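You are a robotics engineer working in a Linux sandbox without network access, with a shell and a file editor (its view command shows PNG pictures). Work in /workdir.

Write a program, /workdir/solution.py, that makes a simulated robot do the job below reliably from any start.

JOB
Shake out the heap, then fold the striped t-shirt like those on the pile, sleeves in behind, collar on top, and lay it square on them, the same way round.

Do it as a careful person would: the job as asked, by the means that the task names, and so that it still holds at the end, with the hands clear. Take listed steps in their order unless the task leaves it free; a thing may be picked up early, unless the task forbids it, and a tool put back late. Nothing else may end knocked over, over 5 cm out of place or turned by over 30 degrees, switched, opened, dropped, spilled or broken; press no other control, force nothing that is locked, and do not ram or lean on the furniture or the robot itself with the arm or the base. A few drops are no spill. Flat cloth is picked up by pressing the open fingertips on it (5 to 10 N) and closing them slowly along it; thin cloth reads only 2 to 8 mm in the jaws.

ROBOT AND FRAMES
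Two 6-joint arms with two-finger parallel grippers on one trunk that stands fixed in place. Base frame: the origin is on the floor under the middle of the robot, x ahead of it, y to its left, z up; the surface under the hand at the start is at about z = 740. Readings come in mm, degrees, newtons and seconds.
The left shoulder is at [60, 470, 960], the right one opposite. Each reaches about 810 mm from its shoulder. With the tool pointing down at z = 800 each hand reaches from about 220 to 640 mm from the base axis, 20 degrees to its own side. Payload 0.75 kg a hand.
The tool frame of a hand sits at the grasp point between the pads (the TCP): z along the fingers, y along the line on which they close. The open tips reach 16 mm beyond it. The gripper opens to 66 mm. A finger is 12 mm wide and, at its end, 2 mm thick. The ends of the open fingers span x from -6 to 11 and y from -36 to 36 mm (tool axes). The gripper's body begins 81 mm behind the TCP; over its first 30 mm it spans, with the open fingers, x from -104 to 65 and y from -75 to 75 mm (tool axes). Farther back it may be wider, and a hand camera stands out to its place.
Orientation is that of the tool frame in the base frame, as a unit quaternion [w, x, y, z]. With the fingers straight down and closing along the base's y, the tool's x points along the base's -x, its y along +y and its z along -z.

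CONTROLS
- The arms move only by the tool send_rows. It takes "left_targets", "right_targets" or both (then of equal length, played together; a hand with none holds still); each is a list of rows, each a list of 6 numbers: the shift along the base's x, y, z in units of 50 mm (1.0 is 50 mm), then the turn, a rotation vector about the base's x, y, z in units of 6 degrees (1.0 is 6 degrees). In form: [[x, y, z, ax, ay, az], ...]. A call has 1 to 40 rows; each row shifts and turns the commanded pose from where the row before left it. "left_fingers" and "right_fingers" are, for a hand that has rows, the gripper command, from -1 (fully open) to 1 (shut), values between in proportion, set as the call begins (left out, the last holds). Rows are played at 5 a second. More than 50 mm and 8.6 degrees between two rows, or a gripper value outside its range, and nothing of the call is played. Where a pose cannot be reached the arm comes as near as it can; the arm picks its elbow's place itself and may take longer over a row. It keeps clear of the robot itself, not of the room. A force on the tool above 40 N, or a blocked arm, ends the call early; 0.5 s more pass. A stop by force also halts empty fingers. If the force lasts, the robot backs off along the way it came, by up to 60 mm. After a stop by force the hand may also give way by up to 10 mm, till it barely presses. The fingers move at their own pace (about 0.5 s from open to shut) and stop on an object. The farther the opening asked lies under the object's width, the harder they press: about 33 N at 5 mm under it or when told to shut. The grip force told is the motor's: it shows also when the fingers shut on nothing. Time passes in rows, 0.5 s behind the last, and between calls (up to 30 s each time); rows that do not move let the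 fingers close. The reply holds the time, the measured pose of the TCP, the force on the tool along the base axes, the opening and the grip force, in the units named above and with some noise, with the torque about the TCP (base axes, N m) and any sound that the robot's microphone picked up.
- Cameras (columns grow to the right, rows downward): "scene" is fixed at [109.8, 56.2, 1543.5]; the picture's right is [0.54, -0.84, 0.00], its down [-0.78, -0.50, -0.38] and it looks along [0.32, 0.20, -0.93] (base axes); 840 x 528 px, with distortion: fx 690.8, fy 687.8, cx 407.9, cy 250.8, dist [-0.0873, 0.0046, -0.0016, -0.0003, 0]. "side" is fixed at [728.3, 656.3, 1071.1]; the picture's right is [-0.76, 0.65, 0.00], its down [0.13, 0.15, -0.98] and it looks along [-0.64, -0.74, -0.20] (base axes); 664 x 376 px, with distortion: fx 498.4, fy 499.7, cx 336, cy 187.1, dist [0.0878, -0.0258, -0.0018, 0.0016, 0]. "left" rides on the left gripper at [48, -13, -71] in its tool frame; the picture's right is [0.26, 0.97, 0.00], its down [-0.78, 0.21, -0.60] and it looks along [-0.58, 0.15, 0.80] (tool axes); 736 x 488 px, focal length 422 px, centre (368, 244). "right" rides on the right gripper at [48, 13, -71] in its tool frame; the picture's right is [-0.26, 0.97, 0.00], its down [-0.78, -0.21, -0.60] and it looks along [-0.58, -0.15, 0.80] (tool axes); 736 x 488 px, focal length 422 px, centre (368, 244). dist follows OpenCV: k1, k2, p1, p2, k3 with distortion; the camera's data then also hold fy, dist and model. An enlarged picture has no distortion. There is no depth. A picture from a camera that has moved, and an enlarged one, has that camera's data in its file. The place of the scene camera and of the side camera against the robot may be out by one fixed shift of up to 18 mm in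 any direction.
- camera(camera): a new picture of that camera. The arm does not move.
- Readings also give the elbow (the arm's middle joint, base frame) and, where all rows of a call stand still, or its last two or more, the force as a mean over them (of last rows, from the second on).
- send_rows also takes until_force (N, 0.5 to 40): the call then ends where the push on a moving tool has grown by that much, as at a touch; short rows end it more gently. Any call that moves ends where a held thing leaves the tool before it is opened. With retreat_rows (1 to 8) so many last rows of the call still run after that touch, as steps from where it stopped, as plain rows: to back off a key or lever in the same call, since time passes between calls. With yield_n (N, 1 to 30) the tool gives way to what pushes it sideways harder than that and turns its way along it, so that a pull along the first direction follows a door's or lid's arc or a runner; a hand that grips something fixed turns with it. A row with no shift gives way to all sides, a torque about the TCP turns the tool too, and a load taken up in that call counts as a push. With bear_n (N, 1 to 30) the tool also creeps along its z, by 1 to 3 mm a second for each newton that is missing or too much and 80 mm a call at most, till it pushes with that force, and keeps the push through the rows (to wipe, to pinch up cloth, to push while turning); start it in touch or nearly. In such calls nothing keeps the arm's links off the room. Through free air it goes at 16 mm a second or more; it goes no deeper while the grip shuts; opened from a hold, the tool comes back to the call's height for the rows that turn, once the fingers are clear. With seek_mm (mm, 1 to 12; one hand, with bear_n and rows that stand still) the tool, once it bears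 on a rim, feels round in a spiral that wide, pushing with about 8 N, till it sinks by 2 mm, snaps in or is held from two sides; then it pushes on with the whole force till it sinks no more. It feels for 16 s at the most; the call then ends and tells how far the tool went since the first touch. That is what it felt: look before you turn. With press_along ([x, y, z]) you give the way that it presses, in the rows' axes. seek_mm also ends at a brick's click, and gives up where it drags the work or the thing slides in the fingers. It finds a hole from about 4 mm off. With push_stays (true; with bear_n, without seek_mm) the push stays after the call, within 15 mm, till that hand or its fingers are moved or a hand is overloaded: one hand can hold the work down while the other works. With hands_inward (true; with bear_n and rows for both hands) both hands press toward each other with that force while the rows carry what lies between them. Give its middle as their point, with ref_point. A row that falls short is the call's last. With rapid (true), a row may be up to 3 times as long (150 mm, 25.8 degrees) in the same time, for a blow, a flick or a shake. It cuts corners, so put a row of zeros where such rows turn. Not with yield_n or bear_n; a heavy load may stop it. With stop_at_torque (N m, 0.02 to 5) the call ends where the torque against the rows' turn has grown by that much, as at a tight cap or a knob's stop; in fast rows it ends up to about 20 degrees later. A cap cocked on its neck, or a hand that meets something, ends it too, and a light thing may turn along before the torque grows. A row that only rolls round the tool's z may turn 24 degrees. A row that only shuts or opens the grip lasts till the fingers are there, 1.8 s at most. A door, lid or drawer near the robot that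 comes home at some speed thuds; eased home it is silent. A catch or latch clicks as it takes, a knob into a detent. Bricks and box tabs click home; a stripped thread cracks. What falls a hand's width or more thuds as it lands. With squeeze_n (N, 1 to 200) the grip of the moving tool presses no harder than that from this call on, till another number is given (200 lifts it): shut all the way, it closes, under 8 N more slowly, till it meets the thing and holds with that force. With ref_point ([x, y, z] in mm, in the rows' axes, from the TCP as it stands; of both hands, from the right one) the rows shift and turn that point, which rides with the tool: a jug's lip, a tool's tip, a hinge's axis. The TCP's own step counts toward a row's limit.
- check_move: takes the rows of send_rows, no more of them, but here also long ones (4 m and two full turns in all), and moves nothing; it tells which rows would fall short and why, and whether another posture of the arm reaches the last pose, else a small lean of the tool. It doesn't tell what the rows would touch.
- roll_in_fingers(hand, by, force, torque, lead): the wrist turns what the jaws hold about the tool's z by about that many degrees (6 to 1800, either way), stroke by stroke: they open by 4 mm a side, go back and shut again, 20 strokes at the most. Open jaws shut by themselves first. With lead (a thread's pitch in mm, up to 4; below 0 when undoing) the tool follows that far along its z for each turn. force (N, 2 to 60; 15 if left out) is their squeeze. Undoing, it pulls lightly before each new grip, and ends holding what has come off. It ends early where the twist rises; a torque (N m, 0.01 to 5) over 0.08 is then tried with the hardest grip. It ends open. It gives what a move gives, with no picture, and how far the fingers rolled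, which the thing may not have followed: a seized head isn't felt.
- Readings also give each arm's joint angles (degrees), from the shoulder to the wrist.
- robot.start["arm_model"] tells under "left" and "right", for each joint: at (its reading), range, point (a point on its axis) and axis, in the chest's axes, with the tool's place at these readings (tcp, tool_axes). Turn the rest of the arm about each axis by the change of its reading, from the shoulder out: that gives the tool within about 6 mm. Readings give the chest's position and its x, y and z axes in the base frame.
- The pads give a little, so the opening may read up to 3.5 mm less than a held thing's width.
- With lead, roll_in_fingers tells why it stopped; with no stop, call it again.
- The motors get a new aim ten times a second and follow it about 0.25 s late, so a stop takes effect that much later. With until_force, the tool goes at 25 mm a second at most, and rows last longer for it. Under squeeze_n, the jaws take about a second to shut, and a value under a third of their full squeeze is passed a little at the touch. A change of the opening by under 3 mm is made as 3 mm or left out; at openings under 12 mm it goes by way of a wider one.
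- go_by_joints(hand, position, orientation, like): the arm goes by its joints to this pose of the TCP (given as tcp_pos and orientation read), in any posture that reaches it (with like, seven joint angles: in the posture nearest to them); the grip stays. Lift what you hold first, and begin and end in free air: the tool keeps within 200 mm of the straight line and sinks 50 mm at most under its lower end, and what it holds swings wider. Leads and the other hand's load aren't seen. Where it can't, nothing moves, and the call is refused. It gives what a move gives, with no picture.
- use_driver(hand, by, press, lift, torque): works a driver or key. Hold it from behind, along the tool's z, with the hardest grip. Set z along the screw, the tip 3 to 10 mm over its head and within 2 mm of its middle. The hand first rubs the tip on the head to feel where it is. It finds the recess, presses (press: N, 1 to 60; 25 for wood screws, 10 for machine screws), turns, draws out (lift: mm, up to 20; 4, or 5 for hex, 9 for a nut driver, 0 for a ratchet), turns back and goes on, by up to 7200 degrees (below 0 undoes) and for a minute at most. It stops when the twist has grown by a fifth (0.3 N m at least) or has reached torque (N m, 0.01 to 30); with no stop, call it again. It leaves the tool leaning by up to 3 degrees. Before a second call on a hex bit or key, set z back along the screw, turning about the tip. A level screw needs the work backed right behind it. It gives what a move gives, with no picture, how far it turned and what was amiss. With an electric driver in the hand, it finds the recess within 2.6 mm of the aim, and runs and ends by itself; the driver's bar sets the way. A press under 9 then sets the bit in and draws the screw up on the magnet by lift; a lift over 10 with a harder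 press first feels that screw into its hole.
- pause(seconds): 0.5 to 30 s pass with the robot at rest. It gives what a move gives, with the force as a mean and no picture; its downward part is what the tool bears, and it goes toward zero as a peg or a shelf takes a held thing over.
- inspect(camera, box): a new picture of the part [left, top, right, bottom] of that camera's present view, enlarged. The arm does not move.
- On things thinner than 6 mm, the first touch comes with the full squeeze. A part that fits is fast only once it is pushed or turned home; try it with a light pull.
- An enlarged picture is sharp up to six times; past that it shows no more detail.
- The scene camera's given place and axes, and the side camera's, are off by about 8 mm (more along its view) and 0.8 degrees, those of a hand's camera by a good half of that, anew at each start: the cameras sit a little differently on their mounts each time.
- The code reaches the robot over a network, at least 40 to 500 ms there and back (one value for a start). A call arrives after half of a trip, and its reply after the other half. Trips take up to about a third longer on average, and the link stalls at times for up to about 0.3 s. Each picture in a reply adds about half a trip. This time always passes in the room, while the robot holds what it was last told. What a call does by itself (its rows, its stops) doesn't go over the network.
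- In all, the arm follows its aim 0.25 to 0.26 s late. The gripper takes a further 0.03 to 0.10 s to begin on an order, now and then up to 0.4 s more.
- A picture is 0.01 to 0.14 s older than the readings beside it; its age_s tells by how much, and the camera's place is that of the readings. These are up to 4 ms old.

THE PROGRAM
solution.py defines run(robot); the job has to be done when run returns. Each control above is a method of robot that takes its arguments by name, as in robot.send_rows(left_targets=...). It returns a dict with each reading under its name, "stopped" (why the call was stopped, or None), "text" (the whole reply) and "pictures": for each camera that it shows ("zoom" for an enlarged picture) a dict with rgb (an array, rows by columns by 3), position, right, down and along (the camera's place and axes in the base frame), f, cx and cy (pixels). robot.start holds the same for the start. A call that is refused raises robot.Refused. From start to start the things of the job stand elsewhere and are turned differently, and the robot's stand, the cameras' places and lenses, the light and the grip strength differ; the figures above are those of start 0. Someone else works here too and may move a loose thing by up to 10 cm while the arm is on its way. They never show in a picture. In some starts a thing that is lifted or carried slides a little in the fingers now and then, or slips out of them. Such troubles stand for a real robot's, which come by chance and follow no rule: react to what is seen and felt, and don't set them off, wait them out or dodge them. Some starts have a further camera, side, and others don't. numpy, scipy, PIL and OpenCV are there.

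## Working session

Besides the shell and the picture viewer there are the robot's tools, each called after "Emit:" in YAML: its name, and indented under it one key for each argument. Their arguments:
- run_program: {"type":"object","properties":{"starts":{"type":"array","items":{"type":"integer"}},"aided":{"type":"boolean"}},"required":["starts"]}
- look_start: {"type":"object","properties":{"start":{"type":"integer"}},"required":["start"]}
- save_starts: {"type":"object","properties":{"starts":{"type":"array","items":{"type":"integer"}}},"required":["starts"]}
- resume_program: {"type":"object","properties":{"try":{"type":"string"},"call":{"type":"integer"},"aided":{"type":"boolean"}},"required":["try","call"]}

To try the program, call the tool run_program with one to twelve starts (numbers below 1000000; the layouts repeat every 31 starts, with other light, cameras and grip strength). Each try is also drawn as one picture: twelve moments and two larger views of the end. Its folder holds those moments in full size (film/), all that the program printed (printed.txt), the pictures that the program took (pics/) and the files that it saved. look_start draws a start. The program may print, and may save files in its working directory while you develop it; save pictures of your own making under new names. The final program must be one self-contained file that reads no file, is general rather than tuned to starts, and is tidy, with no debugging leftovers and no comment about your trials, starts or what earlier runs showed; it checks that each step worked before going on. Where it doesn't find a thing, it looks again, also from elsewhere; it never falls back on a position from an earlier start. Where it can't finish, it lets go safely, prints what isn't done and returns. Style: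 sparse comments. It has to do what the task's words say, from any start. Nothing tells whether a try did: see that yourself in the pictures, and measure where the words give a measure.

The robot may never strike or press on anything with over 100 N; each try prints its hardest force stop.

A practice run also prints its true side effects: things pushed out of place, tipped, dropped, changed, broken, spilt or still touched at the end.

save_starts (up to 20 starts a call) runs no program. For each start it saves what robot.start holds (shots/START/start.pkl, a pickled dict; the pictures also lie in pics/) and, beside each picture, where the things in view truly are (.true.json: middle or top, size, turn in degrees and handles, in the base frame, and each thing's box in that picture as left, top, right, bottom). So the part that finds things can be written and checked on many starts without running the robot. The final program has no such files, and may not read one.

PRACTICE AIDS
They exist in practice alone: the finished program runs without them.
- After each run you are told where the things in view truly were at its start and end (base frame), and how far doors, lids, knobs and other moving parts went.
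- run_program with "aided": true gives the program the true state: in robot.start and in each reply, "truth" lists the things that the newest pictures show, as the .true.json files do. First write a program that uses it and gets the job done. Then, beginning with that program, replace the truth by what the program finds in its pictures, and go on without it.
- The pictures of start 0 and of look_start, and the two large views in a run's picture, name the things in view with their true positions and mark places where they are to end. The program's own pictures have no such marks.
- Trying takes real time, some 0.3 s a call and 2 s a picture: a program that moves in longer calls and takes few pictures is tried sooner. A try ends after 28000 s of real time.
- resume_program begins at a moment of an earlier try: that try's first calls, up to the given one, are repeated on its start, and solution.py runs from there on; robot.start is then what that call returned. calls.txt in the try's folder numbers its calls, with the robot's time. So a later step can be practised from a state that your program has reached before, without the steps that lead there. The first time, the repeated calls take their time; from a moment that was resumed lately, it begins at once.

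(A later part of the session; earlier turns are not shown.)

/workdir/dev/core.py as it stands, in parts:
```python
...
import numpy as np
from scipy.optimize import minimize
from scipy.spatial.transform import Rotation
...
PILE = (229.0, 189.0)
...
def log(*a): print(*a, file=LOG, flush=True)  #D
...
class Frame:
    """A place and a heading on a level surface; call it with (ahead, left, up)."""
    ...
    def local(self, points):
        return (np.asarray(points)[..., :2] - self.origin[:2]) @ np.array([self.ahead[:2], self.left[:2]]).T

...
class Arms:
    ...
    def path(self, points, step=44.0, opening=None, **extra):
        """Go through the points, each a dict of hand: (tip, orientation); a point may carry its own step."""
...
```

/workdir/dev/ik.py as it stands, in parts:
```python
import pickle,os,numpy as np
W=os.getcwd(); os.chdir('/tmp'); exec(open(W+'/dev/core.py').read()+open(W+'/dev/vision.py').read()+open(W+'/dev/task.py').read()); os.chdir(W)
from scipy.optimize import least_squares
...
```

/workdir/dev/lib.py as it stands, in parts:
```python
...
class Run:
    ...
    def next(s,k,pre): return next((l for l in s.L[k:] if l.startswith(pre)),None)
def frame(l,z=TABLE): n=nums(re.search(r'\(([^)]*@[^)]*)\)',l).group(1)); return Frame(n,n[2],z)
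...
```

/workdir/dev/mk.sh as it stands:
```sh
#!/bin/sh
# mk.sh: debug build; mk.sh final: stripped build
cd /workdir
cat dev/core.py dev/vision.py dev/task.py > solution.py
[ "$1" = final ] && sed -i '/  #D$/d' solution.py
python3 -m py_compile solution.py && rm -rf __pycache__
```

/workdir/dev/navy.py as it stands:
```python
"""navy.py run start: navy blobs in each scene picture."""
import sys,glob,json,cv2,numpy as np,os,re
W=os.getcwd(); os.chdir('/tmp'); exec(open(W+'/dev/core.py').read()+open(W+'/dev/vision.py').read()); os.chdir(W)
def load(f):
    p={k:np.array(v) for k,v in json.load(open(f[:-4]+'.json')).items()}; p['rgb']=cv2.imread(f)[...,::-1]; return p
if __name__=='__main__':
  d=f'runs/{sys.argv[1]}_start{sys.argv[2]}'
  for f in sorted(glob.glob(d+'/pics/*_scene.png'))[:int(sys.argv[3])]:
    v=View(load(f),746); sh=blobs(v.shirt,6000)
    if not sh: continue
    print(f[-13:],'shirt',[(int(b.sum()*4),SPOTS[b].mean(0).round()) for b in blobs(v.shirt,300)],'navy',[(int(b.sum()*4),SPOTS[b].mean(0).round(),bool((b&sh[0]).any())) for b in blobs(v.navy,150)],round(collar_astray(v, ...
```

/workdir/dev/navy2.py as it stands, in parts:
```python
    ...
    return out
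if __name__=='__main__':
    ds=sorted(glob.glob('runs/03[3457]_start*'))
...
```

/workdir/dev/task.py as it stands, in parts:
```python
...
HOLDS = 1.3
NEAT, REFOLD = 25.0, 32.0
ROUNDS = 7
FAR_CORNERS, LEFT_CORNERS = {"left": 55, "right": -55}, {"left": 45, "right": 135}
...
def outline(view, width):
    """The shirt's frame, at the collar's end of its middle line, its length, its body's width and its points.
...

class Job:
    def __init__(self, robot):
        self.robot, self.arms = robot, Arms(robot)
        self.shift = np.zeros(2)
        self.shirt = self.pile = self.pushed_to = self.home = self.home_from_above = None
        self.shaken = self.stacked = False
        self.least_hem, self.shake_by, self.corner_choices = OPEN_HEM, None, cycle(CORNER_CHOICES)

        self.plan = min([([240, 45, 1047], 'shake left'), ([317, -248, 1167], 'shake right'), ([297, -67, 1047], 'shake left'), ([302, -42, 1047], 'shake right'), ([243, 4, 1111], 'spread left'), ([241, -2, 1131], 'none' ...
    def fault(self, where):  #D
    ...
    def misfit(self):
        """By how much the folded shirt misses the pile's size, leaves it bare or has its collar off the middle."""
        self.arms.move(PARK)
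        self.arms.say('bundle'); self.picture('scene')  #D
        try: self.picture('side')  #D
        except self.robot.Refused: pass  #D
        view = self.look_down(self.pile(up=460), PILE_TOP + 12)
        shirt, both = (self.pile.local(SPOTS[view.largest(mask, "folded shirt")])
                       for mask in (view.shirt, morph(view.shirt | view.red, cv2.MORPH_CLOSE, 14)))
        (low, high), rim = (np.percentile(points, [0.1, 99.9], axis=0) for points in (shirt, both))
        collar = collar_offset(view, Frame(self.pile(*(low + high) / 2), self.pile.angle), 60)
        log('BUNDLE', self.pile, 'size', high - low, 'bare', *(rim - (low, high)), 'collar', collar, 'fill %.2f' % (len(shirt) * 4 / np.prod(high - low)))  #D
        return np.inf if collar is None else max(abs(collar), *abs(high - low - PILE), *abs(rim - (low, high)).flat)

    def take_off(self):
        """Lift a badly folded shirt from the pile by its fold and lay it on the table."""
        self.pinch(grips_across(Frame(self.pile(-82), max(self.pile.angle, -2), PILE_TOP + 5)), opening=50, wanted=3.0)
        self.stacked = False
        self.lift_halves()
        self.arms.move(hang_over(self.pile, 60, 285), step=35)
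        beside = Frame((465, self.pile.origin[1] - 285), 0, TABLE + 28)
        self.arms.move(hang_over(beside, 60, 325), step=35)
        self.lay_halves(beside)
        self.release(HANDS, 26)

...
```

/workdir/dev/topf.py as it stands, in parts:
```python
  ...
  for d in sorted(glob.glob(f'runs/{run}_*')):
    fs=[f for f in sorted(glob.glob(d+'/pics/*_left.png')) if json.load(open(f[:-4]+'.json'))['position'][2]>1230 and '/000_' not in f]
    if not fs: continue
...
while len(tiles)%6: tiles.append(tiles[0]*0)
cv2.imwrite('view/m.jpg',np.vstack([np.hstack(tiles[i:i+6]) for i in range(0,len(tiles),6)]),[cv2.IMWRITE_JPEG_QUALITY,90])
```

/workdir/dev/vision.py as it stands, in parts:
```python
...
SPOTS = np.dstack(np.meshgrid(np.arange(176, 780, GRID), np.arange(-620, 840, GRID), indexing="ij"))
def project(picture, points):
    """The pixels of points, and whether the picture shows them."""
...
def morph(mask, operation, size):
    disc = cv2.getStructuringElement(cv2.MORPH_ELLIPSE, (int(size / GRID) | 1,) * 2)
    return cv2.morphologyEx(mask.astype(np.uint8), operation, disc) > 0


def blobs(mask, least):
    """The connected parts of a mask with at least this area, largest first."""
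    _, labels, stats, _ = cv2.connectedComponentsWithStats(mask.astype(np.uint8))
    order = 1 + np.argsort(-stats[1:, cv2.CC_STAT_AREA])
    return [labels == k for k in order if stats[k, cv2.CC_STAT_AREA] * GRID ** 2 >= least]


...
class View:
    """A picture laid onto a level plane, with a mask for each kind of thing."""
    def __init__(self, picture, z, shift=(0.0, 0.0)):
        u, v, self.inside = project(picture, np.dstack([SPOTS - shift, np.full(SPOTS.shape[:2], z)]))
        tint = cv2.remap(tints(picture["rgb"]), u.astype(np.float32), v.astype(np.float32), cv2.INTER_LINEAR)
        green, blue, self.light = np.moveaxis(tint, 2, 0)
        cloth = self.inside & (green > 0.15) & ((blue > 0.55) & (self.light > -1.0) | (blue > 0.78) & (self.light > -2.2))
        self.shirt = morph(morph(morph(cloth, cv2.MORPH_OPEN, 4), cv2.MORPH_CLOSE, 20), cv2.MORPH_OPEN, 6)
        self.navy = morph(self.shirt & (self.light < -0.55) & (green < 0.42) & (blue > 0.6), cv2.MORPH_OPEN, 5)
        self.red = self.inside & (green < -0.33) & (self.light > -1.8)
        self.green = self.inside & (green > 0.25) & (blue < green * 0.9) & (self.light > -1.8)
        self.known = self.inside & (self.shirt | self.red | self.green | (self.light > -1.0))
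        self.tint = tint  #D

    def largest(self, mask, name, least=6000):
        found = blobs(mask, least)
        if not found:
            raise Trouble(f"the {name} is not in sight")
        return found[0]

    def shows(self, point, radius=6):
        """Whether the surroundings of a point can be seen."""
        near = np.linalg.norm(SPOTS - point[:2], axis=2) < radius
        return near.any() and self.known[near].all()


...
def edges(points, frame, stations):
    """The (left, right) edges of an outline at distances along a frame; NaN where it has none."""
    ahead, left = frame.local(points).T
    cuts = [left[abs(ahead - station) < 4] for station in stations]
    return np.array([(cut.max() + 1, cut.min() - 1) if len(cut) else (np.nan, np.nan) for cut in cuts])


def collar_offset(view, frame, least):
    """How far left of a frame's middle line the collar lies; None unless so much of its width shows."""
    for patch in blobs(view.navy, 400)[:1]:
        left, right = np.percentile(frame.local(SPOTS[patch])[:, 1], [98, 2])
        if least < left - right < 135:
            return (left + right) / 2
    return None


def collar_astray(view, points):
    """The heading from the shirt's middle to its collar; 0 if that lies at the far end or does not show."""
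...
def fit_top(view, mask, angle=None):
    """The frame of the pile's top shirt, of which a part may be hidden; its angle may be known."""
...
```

View /workdir/view/s.jpg

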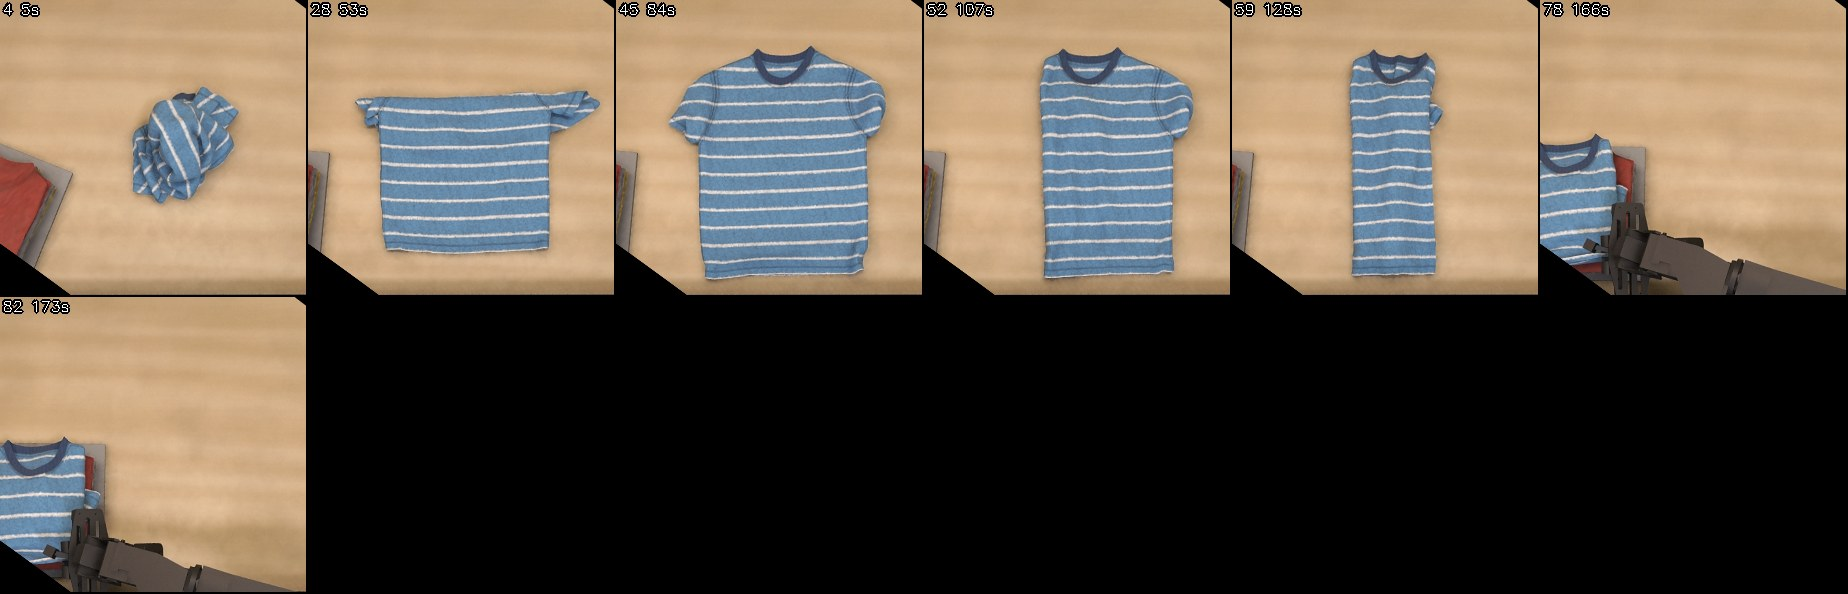

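```bash
cd /workdir; cat > dev/jut.py <<'E'
import sys,glob,numpy as np
sys.path.insert(0,'dev'); from navy import *
from multiprocessing import Pool
cv2.setNumThreads(1)
def jut(points,frame):
    ahead=frame.local(points)[:,0]
    sides=edges(points,frame,np.arange(ahead.min()+20,ahead.max()-20,4))*(1,-1)
    from scipy.ndimage import grey_opening
    return (sides-grey_opening(sides,size=(19,1),mode='nearest')).max(axis=0)
def one(d):
    strip=bundle=None; sf=None
    for f in sorted(glob.glob(d+'/pics/*_scene.png')):
        try: v=View(load(f),746); m=v.largest(v.shirt,'s')
        except Trouble: continue
        P=SPOTS[m]; e=np.ptp(P,axis=0)
        if e[0]>370 and e[1]<235: strip=jut(P,Frame((0,0),0)); sf=f
    fs=[f for f in sorted(glob.glob(d+'/pics/*_left.png')) if json.load(open(f[:-4]+'.json'))['position'][2]>1230 and '/000_' not in f]
    if fs:
        try:
            v=View(load(fs[-1]),823); m=v.largest(v.shirt,'s'); bundle=jut(SPOTS[m],fit_top(v,m))
        except Trouble: pass
    return d[5:],strip,bundle,sf
if __name__=='__main__':
    ds=sorted(glob.glob('runs/03[0-57]_start*'))
    with Pool(2) as p: r=p.map(one,ds)
    import pickle; pickle.dump(r,open('/tmp/jut.pkl','wb'))
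    z=np.zeros(2)
    r=[(a,z if b is None else b,z if c is None else c) for a,b,c,_ in r]
    print(len(r))
    for x in sorted(r,key=lambda x:-max(x[1].max(),x[2].max()))[:22]: print(*x)
E
time python3 dev/jut.py
```

```text
84
037_start302 [ 6. 32.] [3. 4.]
035_start290 [ 6. 26.] [3. 3.]
037_start311 [ 4. 24.] [ 5. 19.]
033_start248 [ 2. 10.] [ 6. 22.]
037_start312 [ 4. 20.] [7. 6.]
032_start233 [ 2. 20.] [4. 6.]
033_start244 [ 2. 20.] [ 3. 11.]
033_start250 [0. 0.] [ 4. 18.]
031_start209 [ 6. 18.] [12.  6.]
037_start313 [ 2. 18.] [3. 9.]
031_start220 [ 6. 16.] [4. 4.]
032_start231 [ 8. 16.] [9. 7.]
032_start238 [ 4. 16.] [4. 3.]
033_start252 [ 4. 16.] [10.  4.]
031_start213 [ 8. 14.] [3. 6.]
037_start307 [ 4. 14.] [9. 5.]
034_start256 [2. 4.] [ 3. 14.]
035_start297 [6. 8.] [13.  4.]
031_start212 [4. 6.] [ 6. 13.]
035_start294 [ 2. 12.] [5. 8.]
030_start178 [ 4. 12.] [0. 0.]
031_start224 [ 2. 12.] [0. 0.]
real	0m56.297s
user	1m32.091s
sys	0m10.086s
```

```bash
cd /workdir; cat > dev/jut2.py <<'E'
import sys,glob,numpy as np,pickle
sys.path.insert(0,'dev'); from navy import *
r={x[0]:x for x in pickle.load(open('/tmp/jut.pkl','rb'))}
rows=[[],[]]
for n in '037_start302 035_start290 037_start311 033_start248 037_start312 032_start233 033_start244 033_start250 031_start209 037_start313 034_start256'.split():
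    f=r[n][3]; d='runs/'+n
    A,B=np.meshgrid(np.arange(690,200,-1.6),np.arange(140,-140,-1.6),indexing='ij')
    if f:
        p=load(f); u,w,_=project(p,np.dstack([A,B,A*0+746])); im=cv2.remap(cv2.imread(f),u.astype('f4'),w.astype('f4'),cv2.INTER_LINEAR)
    else: im=np.zeros(A.shape+(3,),'u1')
    cv2.putText(im,n.replace('_start',' '),(2,12),0,0.45,(0,0,0),1); rows[0].append(im)
    f=[f for f in sorted(glob.glob(d+'/pics/*_left.png')) if json.load(open(f[:-4]+'.json'))['position'][2]>1230 and '/000_' not in f][-1]
    p=load(f); v=View(p,823); pile=fit_top(v,v.largest(v.shirt,'s'))
    A,Bb=np.meshgrid(np.arange(150,-150,-1.6),np.arange(140,-140,-1.6),indexing='ij'); X=pile.origin+A[...,None]*pile.ahead+Bb[...,None]*pile.left; X[...,2]=823
    u,w,_=project(p,X); rows[1].append(cv2.remap(cv2.imread(f),u.astype('f4'),w.astype('f4'),cv2.INTER_LINEAR))
cv2.imwrite('view/m.jpg',np.vstack([np.hstack(x) for x in rows]),[cv2.IMWRITE_JPEG_QUALITY,90])
E
python3 dev/jut2.py
```

```text
(no output)
```

View /workdir/view/m.jpg

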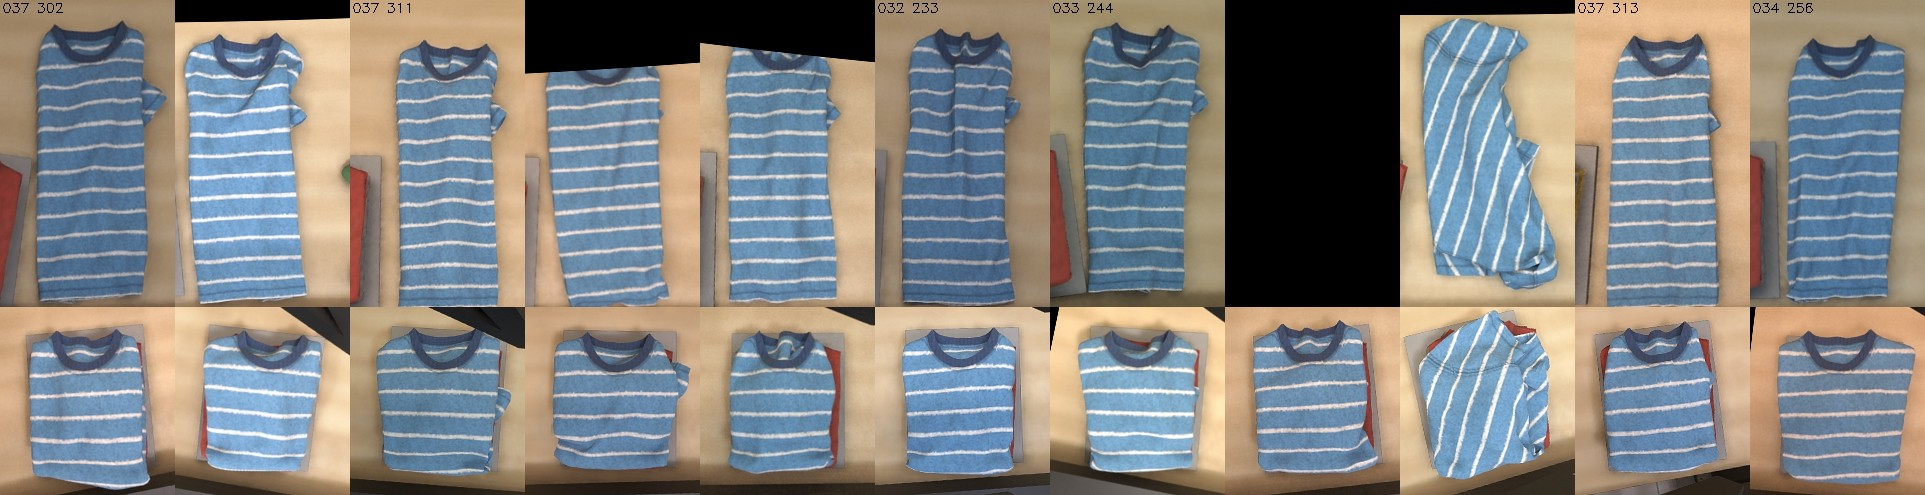

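```bash
cd /workdir; for f in runs/0*/log.txt; do n=$(grep -c BUNDLE $f); if [ "$n" -gt 1 ] || grep -q "take_off" $f; then echo "$f"; grep -E "BUNDLE|TROUBLE" $f | cut -c1-130; fi; done | tail -50; ls -d runs/* | sed 's/_start.*//' | uniq -c | tr '\n' ' '
```

```text
BUNDLE (345,213 @0.3) fit [ -1. -10.] 4 x -118.0 98.0 y -106.0 100.0 fill 0.81
runs/026_start150/log.txt
BUNDLE (348,225 @0.1) fit [ 9. -2.] 6 x -109.0 109.0 y -114.0 102.0 fill 0.78
BUNDLE (348,225 @0.1) fit [-17.  -1.] 1 x -133.0 83.0 y -118.0 101.0 fill 0.77
runs/026_start23/log.txt
BUNDLE (340,215 @-5.1) fit [-13.   2.] 6 x -127.0 109.0 y -93.0 104.0 fill 0.80
BUNDLE (340,215 @-5.1) fit [-27.   7.] 4 x -139.0 94.0 y -111.0 109.0 fill 0.73
runs/026_start29/log.txt
BUNDLE (335,218 @1.8) fit [-0.  2.] -3 x -57.0 121.0 y -98.0 79.0 fill 0.58
BUNDLE (335,218 @1.8) fit [-22.  -6.] -4 x -63.0 103.0 y -105.0 67.0 fill 0.55
runs/026_start33/log.txt
BUNDLE (329,239 @-3.8) fit [-3. 13.] 1 x -119.0 118.0 y -103.0 109.0 fill 0.81
BUNDLE (329,239 @-3.8) fit [-36.   8.] -1 x -143.0 82.0 y -106.0 107.0 fill 0.83
runs/031_start200/log.txt
BUNDLE (309,216 @-3.6) size [234. 197.] bare [0. 0.] [-0. -0.] collar 2.3800422791245026 fill 0.87
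TROUBLE spread the hem's corners are still folded under
BUNDLE (325,216 @-2.2) size [228. 200.] bare [0. 0.] [-0. -0.] collar 8.031541034971884 fill 0.91
runs/031_start201/log.txt
BUNDLE (336,228 @3.1) size [229. 198.] bare [0. 0.] [0. 0.] collar -7.770611118113635 fill 0.88
TROUBLE spread the hem's corners are still folded under
TROUBLE fetch_pile a move was cut short (stopped in row 20 (left hand): the force on the tool passed its limit at 40 N (the readin
BUNDLE (337,242 @5.5) size [229. 187.] bare [0. 0.] [-0. -0.] collar -11.433214977149177 fill 0.92
runs/031_start204/log.txt
BUNDLE (331,219 @1.7) size [218. 184.] bare [0. 0.] [-0. -0.] collar 2.5466560996953724 fill 0.87
TROUBLE shake_out a move was cut short (stopped in row 5 (right hand): the held thing left the tool; the commanded pose is now the
TROUBLE spread the hem's corners are still folded under
BUNDLE (336,237 @3.9) size [211. 183.] bare [0. 0.] [ 3. -0.] collar 5.902784354591738 fill 0.92
runs/031_start209/log.txt
BUNDLE (315,239 @-9.4) size [213. 195.] bare [0. 0.] [ 7. -0.] collar 12.561328492904916 fill 0.89
TROUBLE fold_side the fingers did not catch the cloth
BUNDLE (326,250 @-10.0) size [260. 203.] bare [0. 0.] [-0. -0.] collar None fill 0.80
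runs/031_start210/log.txt
BUNDLE (335,231 @2.2) size [222. 206.] bare [-9.  0.] [ 0. -0.] collar -10.458433624234896 fill 0.89
TROUBLE spread the hem's corners are still folded under
BUNDLE (330,244 @2.6) size [234. 209.] bare [0. 0.] [-0. -0.] collar -11.940475546063357 fill 0.88
runs/031_start213/log.txt
BUNDLE (343,198 @8.3) size [213. 186.] bare [0. 0.] [ 0. -0.] collar 7.53222872323018 fill 0.89
TROUBLE spread the hem's corners are still folded under
TROUBLE fetch_pile a move was cut short (stopped in row 9 (left hand): the force on the tool passed its limit at 40 N (the reading
BUNDLE (340,227 @10.8) size [209. 190.] bare [0. 0.] [ 4. -0.] collar -7.319394094455173 fill 0.89
TROUBLE put_pile_back a move was cut short (stopped in row 15 (left hand): the force on the tool passed its limit at 40 N (the rea
TROUBLE put_pile_back a move was cut short (stopped in row 9 (left hand): the force on the tool passed its limit at 40 N (the read
runs/031_start220/log.txt
BUNDLE (326,224 @-8.7) size [240. 191.] bare [0. 0.] [-0. -0.] collar 7.064159378141323 fill 0.91
BUNDLE (325,229 @-6.1) size [235. 198.] bare [0. 0.] [ 0. -0.] collar 21.597690315029766 fill 0.88
runs/034_start271/log.txt
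BUNDLE (319,241 @-9.2) size [229. 196.] bare [0. 0.] [ 1. -0.] collar 36.77298157569062 fill 0.90
TROUBLE shake_out a move was cut short (stopped in row 3 (left hand): the held thing left the tool; the commanded pose is now the 
TROUBLE spread the hem's corners are still folded under
BUNDLE (325,252 @-8.1) size [219. 173.] bare [ 0. -6.] [11. -0.] collar 12.002201009878057 fill 0.91
      1 runs/003       1 runs/004       4 runs/005       8 runs/006       6 runs/007      12 runs/008       5 runs/009      12 runs/010      12 runs/011      12 runs/012       5 runs/013      12 runs/014      10 runs/015      12 runs/016      12 runs/017      12 runs/018      12 runs/019       1 runs/020       1 runs/021      12 runs/022      12 runs/023      12 runs/024       6 runs/025      12 runs/026      12 runs/027       1 runs/028      12 runs/029      12 runs/030      12 runs/031      12 runs/032      12 runs/033      12 runs/034      12 runs/035      12 runs/036      12 runs/037 
```

```bash
cd /workdir; cp solution.py dev/solution_037.py; cp dev/vision.py dev/vision_037.py; python3 - <<'E'
def edit(p,pairs):
    s=open(p).read()
    for a,b in pairs:
        assert s.count(a)==1,(a,s.count(a))
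        s=s.replace(a,b)
    open(p,'w').write(s)
edit('dev/core.py',[("from scipy.optimize","from scipy.ndimage import grey_opening\nfrom scipy.optimize")])
edit('dev/vision.py',[
("        self.navy = morph(self.shirt & (self.light < -0.55) & (green < 0.42) & (blue > 0.6), cv2.MORPH_OPEN, 5)\n",
 "        dark = morph(self.shirt & (self.light < -0.55) & (green < 0.42) & (blue > 0.6), cv2.MORPH_OPEN, 5)\n"
 "        for part in blobs(self.shirt, 400):\n"
 "            if dark[part].mean() > 0.6:  # some other thing, dark blue all over\n"
 "                self.shirt &= ~part\n"
 "        self.navy = dark & next(iter(blobs(self.shirt, 3000)), False)\n"),
("def collar_offset(", '''def jut(points, frame):
    """How far anything narrow sticks out from the sides of an outline."""
    ahead = frame.local(points)[:, 0]
    sides = edges(points, frame, np.arange(ahead.min() + 20, ahead.max() - 20, 4)) * (1, -1)
    return (sides - grey_opening(sides, size=(19, 1), mode="nearest")).max()


def collar_offset('''),
])
s=open('dev/task.py').read()
a=s.index("        shirt, both = (self.pile.local(SPOTS[view.largest(mask"); b=s.index("    def take_off")
s=s[:a]+'''        shirt, both = (SPOTS[view.largest(mask, "folded shirt")]
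                       for mask in (view.shirt, morph(view.shirt | view.red, cv2.MORPH_CLOSE, 14)))
        (low, high), rim = (np.percentile(self.pile.local(points), [0.1, 99.9], axis=0) for points in (shirt, both))
        collar = collar_offset(view, Frame(self.pile(*(low + high) / 2), self.pile.angle), 60)
        log('BUNDLE', self.pile, 'size', high - low, 'bare', *(rim - (low, high)), 'collar', collar, 'jut', jut(shirt, self.pile))  #D
        if collar is None or jut(shirt, self.pile) > MOST_JUT:
            return np.inf
        return max(abs(collar), *abs(high - low - PILE), *abs(rim - (low, high)).flat)

'''+s[b:]
s=s.replace("NEAT, REFOLD = 25.0, 32.0\n","NEAT, REFOLD, MOST_JUT = 25.0, 32.0, 15.0\n")
s=s.replace('''leaves it bare or has its collar off the middle."""''','''leaves it bare or has its collar off the middle.

        With no collar on top, or with something sticking out, it does not fit at all.
        """''')
open('dev/task.py','w').write(s)
E
cat > dev/cmp37.py <<'E'
import sys,glob,numpy as np
sys.path.insert(0,'dev'); from navy import *
import navy
from multiprocessing import Pool
cv2.setNumThreads(1)
old={}; os.chdir('/tmp'); exec(open(W+'/dev/core.py').read()+open(W+'/dev/vision_037.py').read(),old); os.chdir(W)
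def one(d):
    out=[]
    for f in sorted(glob.glob(d+'/pics/*.png'))[:60]:
        if 'side' in f: continue
        p=load(f)
        try: a,b=View(p,746 if 'scene' not in f else 790),old['View'](p,746 if 'scene' not in f else 790)
        except Exception as e: continue
        g=lambda m,n:(blobs(m,n) or [m&False])[0]
        ds,dn=(g(a.shirt,300)^g(b.shirt,300)).sum(),(g(a.navy,400)^g(b.navy,400)).sum()
        if ds or dn and 'scene' in f: out.append((f[5:],int(ds*4),int(g(a.navy,400).sum()*4),int(g(b.navy,400).sum()*4)))
    return out
if __name__=='__main__':
    with Pool(2) as p: r=sum(p.map(one,sorted(glob.glob('runs/03[57]_start*'))),[])
    print(len(r)); [print(x) for x in r[:30]]
E
time python3 dev/cmp37.py; python3 dev/navy.py 037 305 16 | sed 's/array//g' | awk '{print $1,$NF}' | tr '\n' ';'; dev/mk.sh; python3 dev/fake2.py 4 26 2>&1 | cut -c1-160 | head -4; dev/mk.sh final
```

```text
24
('037_start305/pics/000_scene.png', 0, 528, 15848)
('037_start305/pics/005_scene.png', 0, 532, 8028)
('037_start305/pics/012_scene.png', 0, 520, 7932)
('037_start305/pics/050_scene.png', 0, 0, 8496)
('037_start305/pics/069_scene.png', 0, 2088, 8408)
('037_start305/pics/079_scene.png', 0, 2072, 8296)
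('037_start305/pics/095_scene.png', 0, 2084, 8048)
('037_start305/pics/112_scene.png', 0, 0, 8448)
('037_start305/pics/121_scene.png', 0, 0, 8448)
('037_start305/pics/127_scene.png', 0, 0, 8432)
('037_start305/pics/142_scene.png', 0, 1988, 8064)
('037_start305/pics/157_scene.png', 0, 0, 8152)
('037_start305/pics/166_scene.png', 0, 0, 8208)
('037_start305/pics/182_scene.png', 0, 3208, 8464)
('037_start305/pics/191_scene.png', 0, 3216, 8340)
('037_start305/pics/206_scene.png', 0, 3384, 8580)
('037_start305/pics/215_scene.png', 0, 3380, 8660)
('037_start305/pics/221_scene.png', 0, 3372, 8596)
('037_start305/pics/235_scene.png', 0, 2092, 7424)
('037_start305/pics/257_scene.png', 0, 2168, 8260)
('037_start305/pics/263_scene.png', 0, 2160, 8316)
('037_start305/pics/277_scene.png', 0, 2632, 7864)
('037_start305/pics/286_scene.png', 0, 2652, 7956)
('037_start305/pics/292_scene.png', 0, 2640, 8152)
000_scene.png 0;005_scene.png 0;012_scene.png 0;050_scene.png 0;069_scene.png 61;079_scene.png 61;095_scene.png 60;112_scene.png 0;121_scene.png 0;127_scene.png 0;142_scene.png 171;157_scene.png 0;166_scene.png 0;182_scene.png 0;191_scene.png 0;206_scene.png 75;4 calls 82 t 195 (388,488 @-16.0) [(378,445 @0.8), (350,217 @-2.6), (382,457 @-3.9), (393,481 @-14.5)]
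26 calls 89 t 211 (364,568 @16.0) [(367,506 @1.5), (347,228 @-4.2), (367,497 @-1.6), (353,562 @21.0)]
real	0m34.058s
user	0m57.489s
sys	0m4.254s
```

```bash
cd /workdir; cat > dev/alarm.py <<'E'
import sys,glob,numpy as np
sys.path.insert(0,'dev'); from navy import *
from multiprocessing import Pool
cv2.setNumThreads(1)
os.chdir('/tmp'); src=open(W+'/dev/task.py').read(); exec(src[:src.index('class Job')]); os.chdir(W)
def one(d):
    first=second=None
    for f in sorted(glob.glob(d+'/pics/*_scene.png')):
        try: v=View(load(f),746); P=SPOTS[v.largest(v.shirt,'s')]
        except Trouble: continue
        e=np.ptp(P,axis=0); nv=[int(b.sum()*4) for b in blobs(v.navy,100)][:1] or [0]
        if first is None:
            if len(P)*4>70000: first=(round(collar_astray(v,P)),nv[0])
        elif e[0]>350 and e[1]>300:
            try: sh=outline(v,318)[0]
            except Trouble: break
            second=(round(collar_astray(v,P)),int(v.navy.sum()*4),bool(v.shows(sh(-20),55)),collar_offset(v,sh,85) is not None); break
    return d[5:],first,second
if __name__=='__main__':
    with Pool(2) as p: r=p.map(one,sorted(glob.glob('runs/02[679]_start*')+glob.glob('runs/03[0-57]_start*')))
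    print(len(r))
    print('first astray',[x for x in r if x[1] and x[1][0]]); print('first navy',sorted(x[1][1] for x in r if x[1])[-12:])
    print('second astray',[x for x in r if x[2] and x[2][0]])
    s=sorted((x[2][1],x[0]) for x in r if x[2] and x[2][2] and x[2][3]); print(len(s),s[:6],s[-1])
    print('shown, no collar',[x for x in r if x[2] and x[2][2] and not x[2][3]])
E
time python3 dev/alarm.py
```

```text
120
first astray [('026_start143', (102, 1232), None), ('031_start221', (118, 1328), (118, 1552, True, False)), ('035_start292', (146, 2392), (146, 2436, True, False))]
first navy [180, 240, 300, 328, 432, 940, 1232, 1328, 2392, 2404, 2804, 3976]
second astray [('031_start221', (118, 1328), (118, 1552, True, False)), ('035_start292', (146, 2392), (146, 2436, True, False)), ('037_start305', (0, 0), (61, 2412, True, False))]
79 [(2828, '035_start298'), (2888, '029_start154'), (2948, '033_start252'), (3168, '035_start296'), (3172, '034_start256'), (3192, '034_start267')] (4036, '030_start178')
shown, no collar [('031_start221', (118, 1328), (118, 1552, True, False)), ('035_start292', (146, 2392), (146, 2436, True, False)), ('037_start305', (0, 0), (61, 2412, True, False))]
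real	0m57.987s
user	1m44.232s
sys	0m5.827s
```

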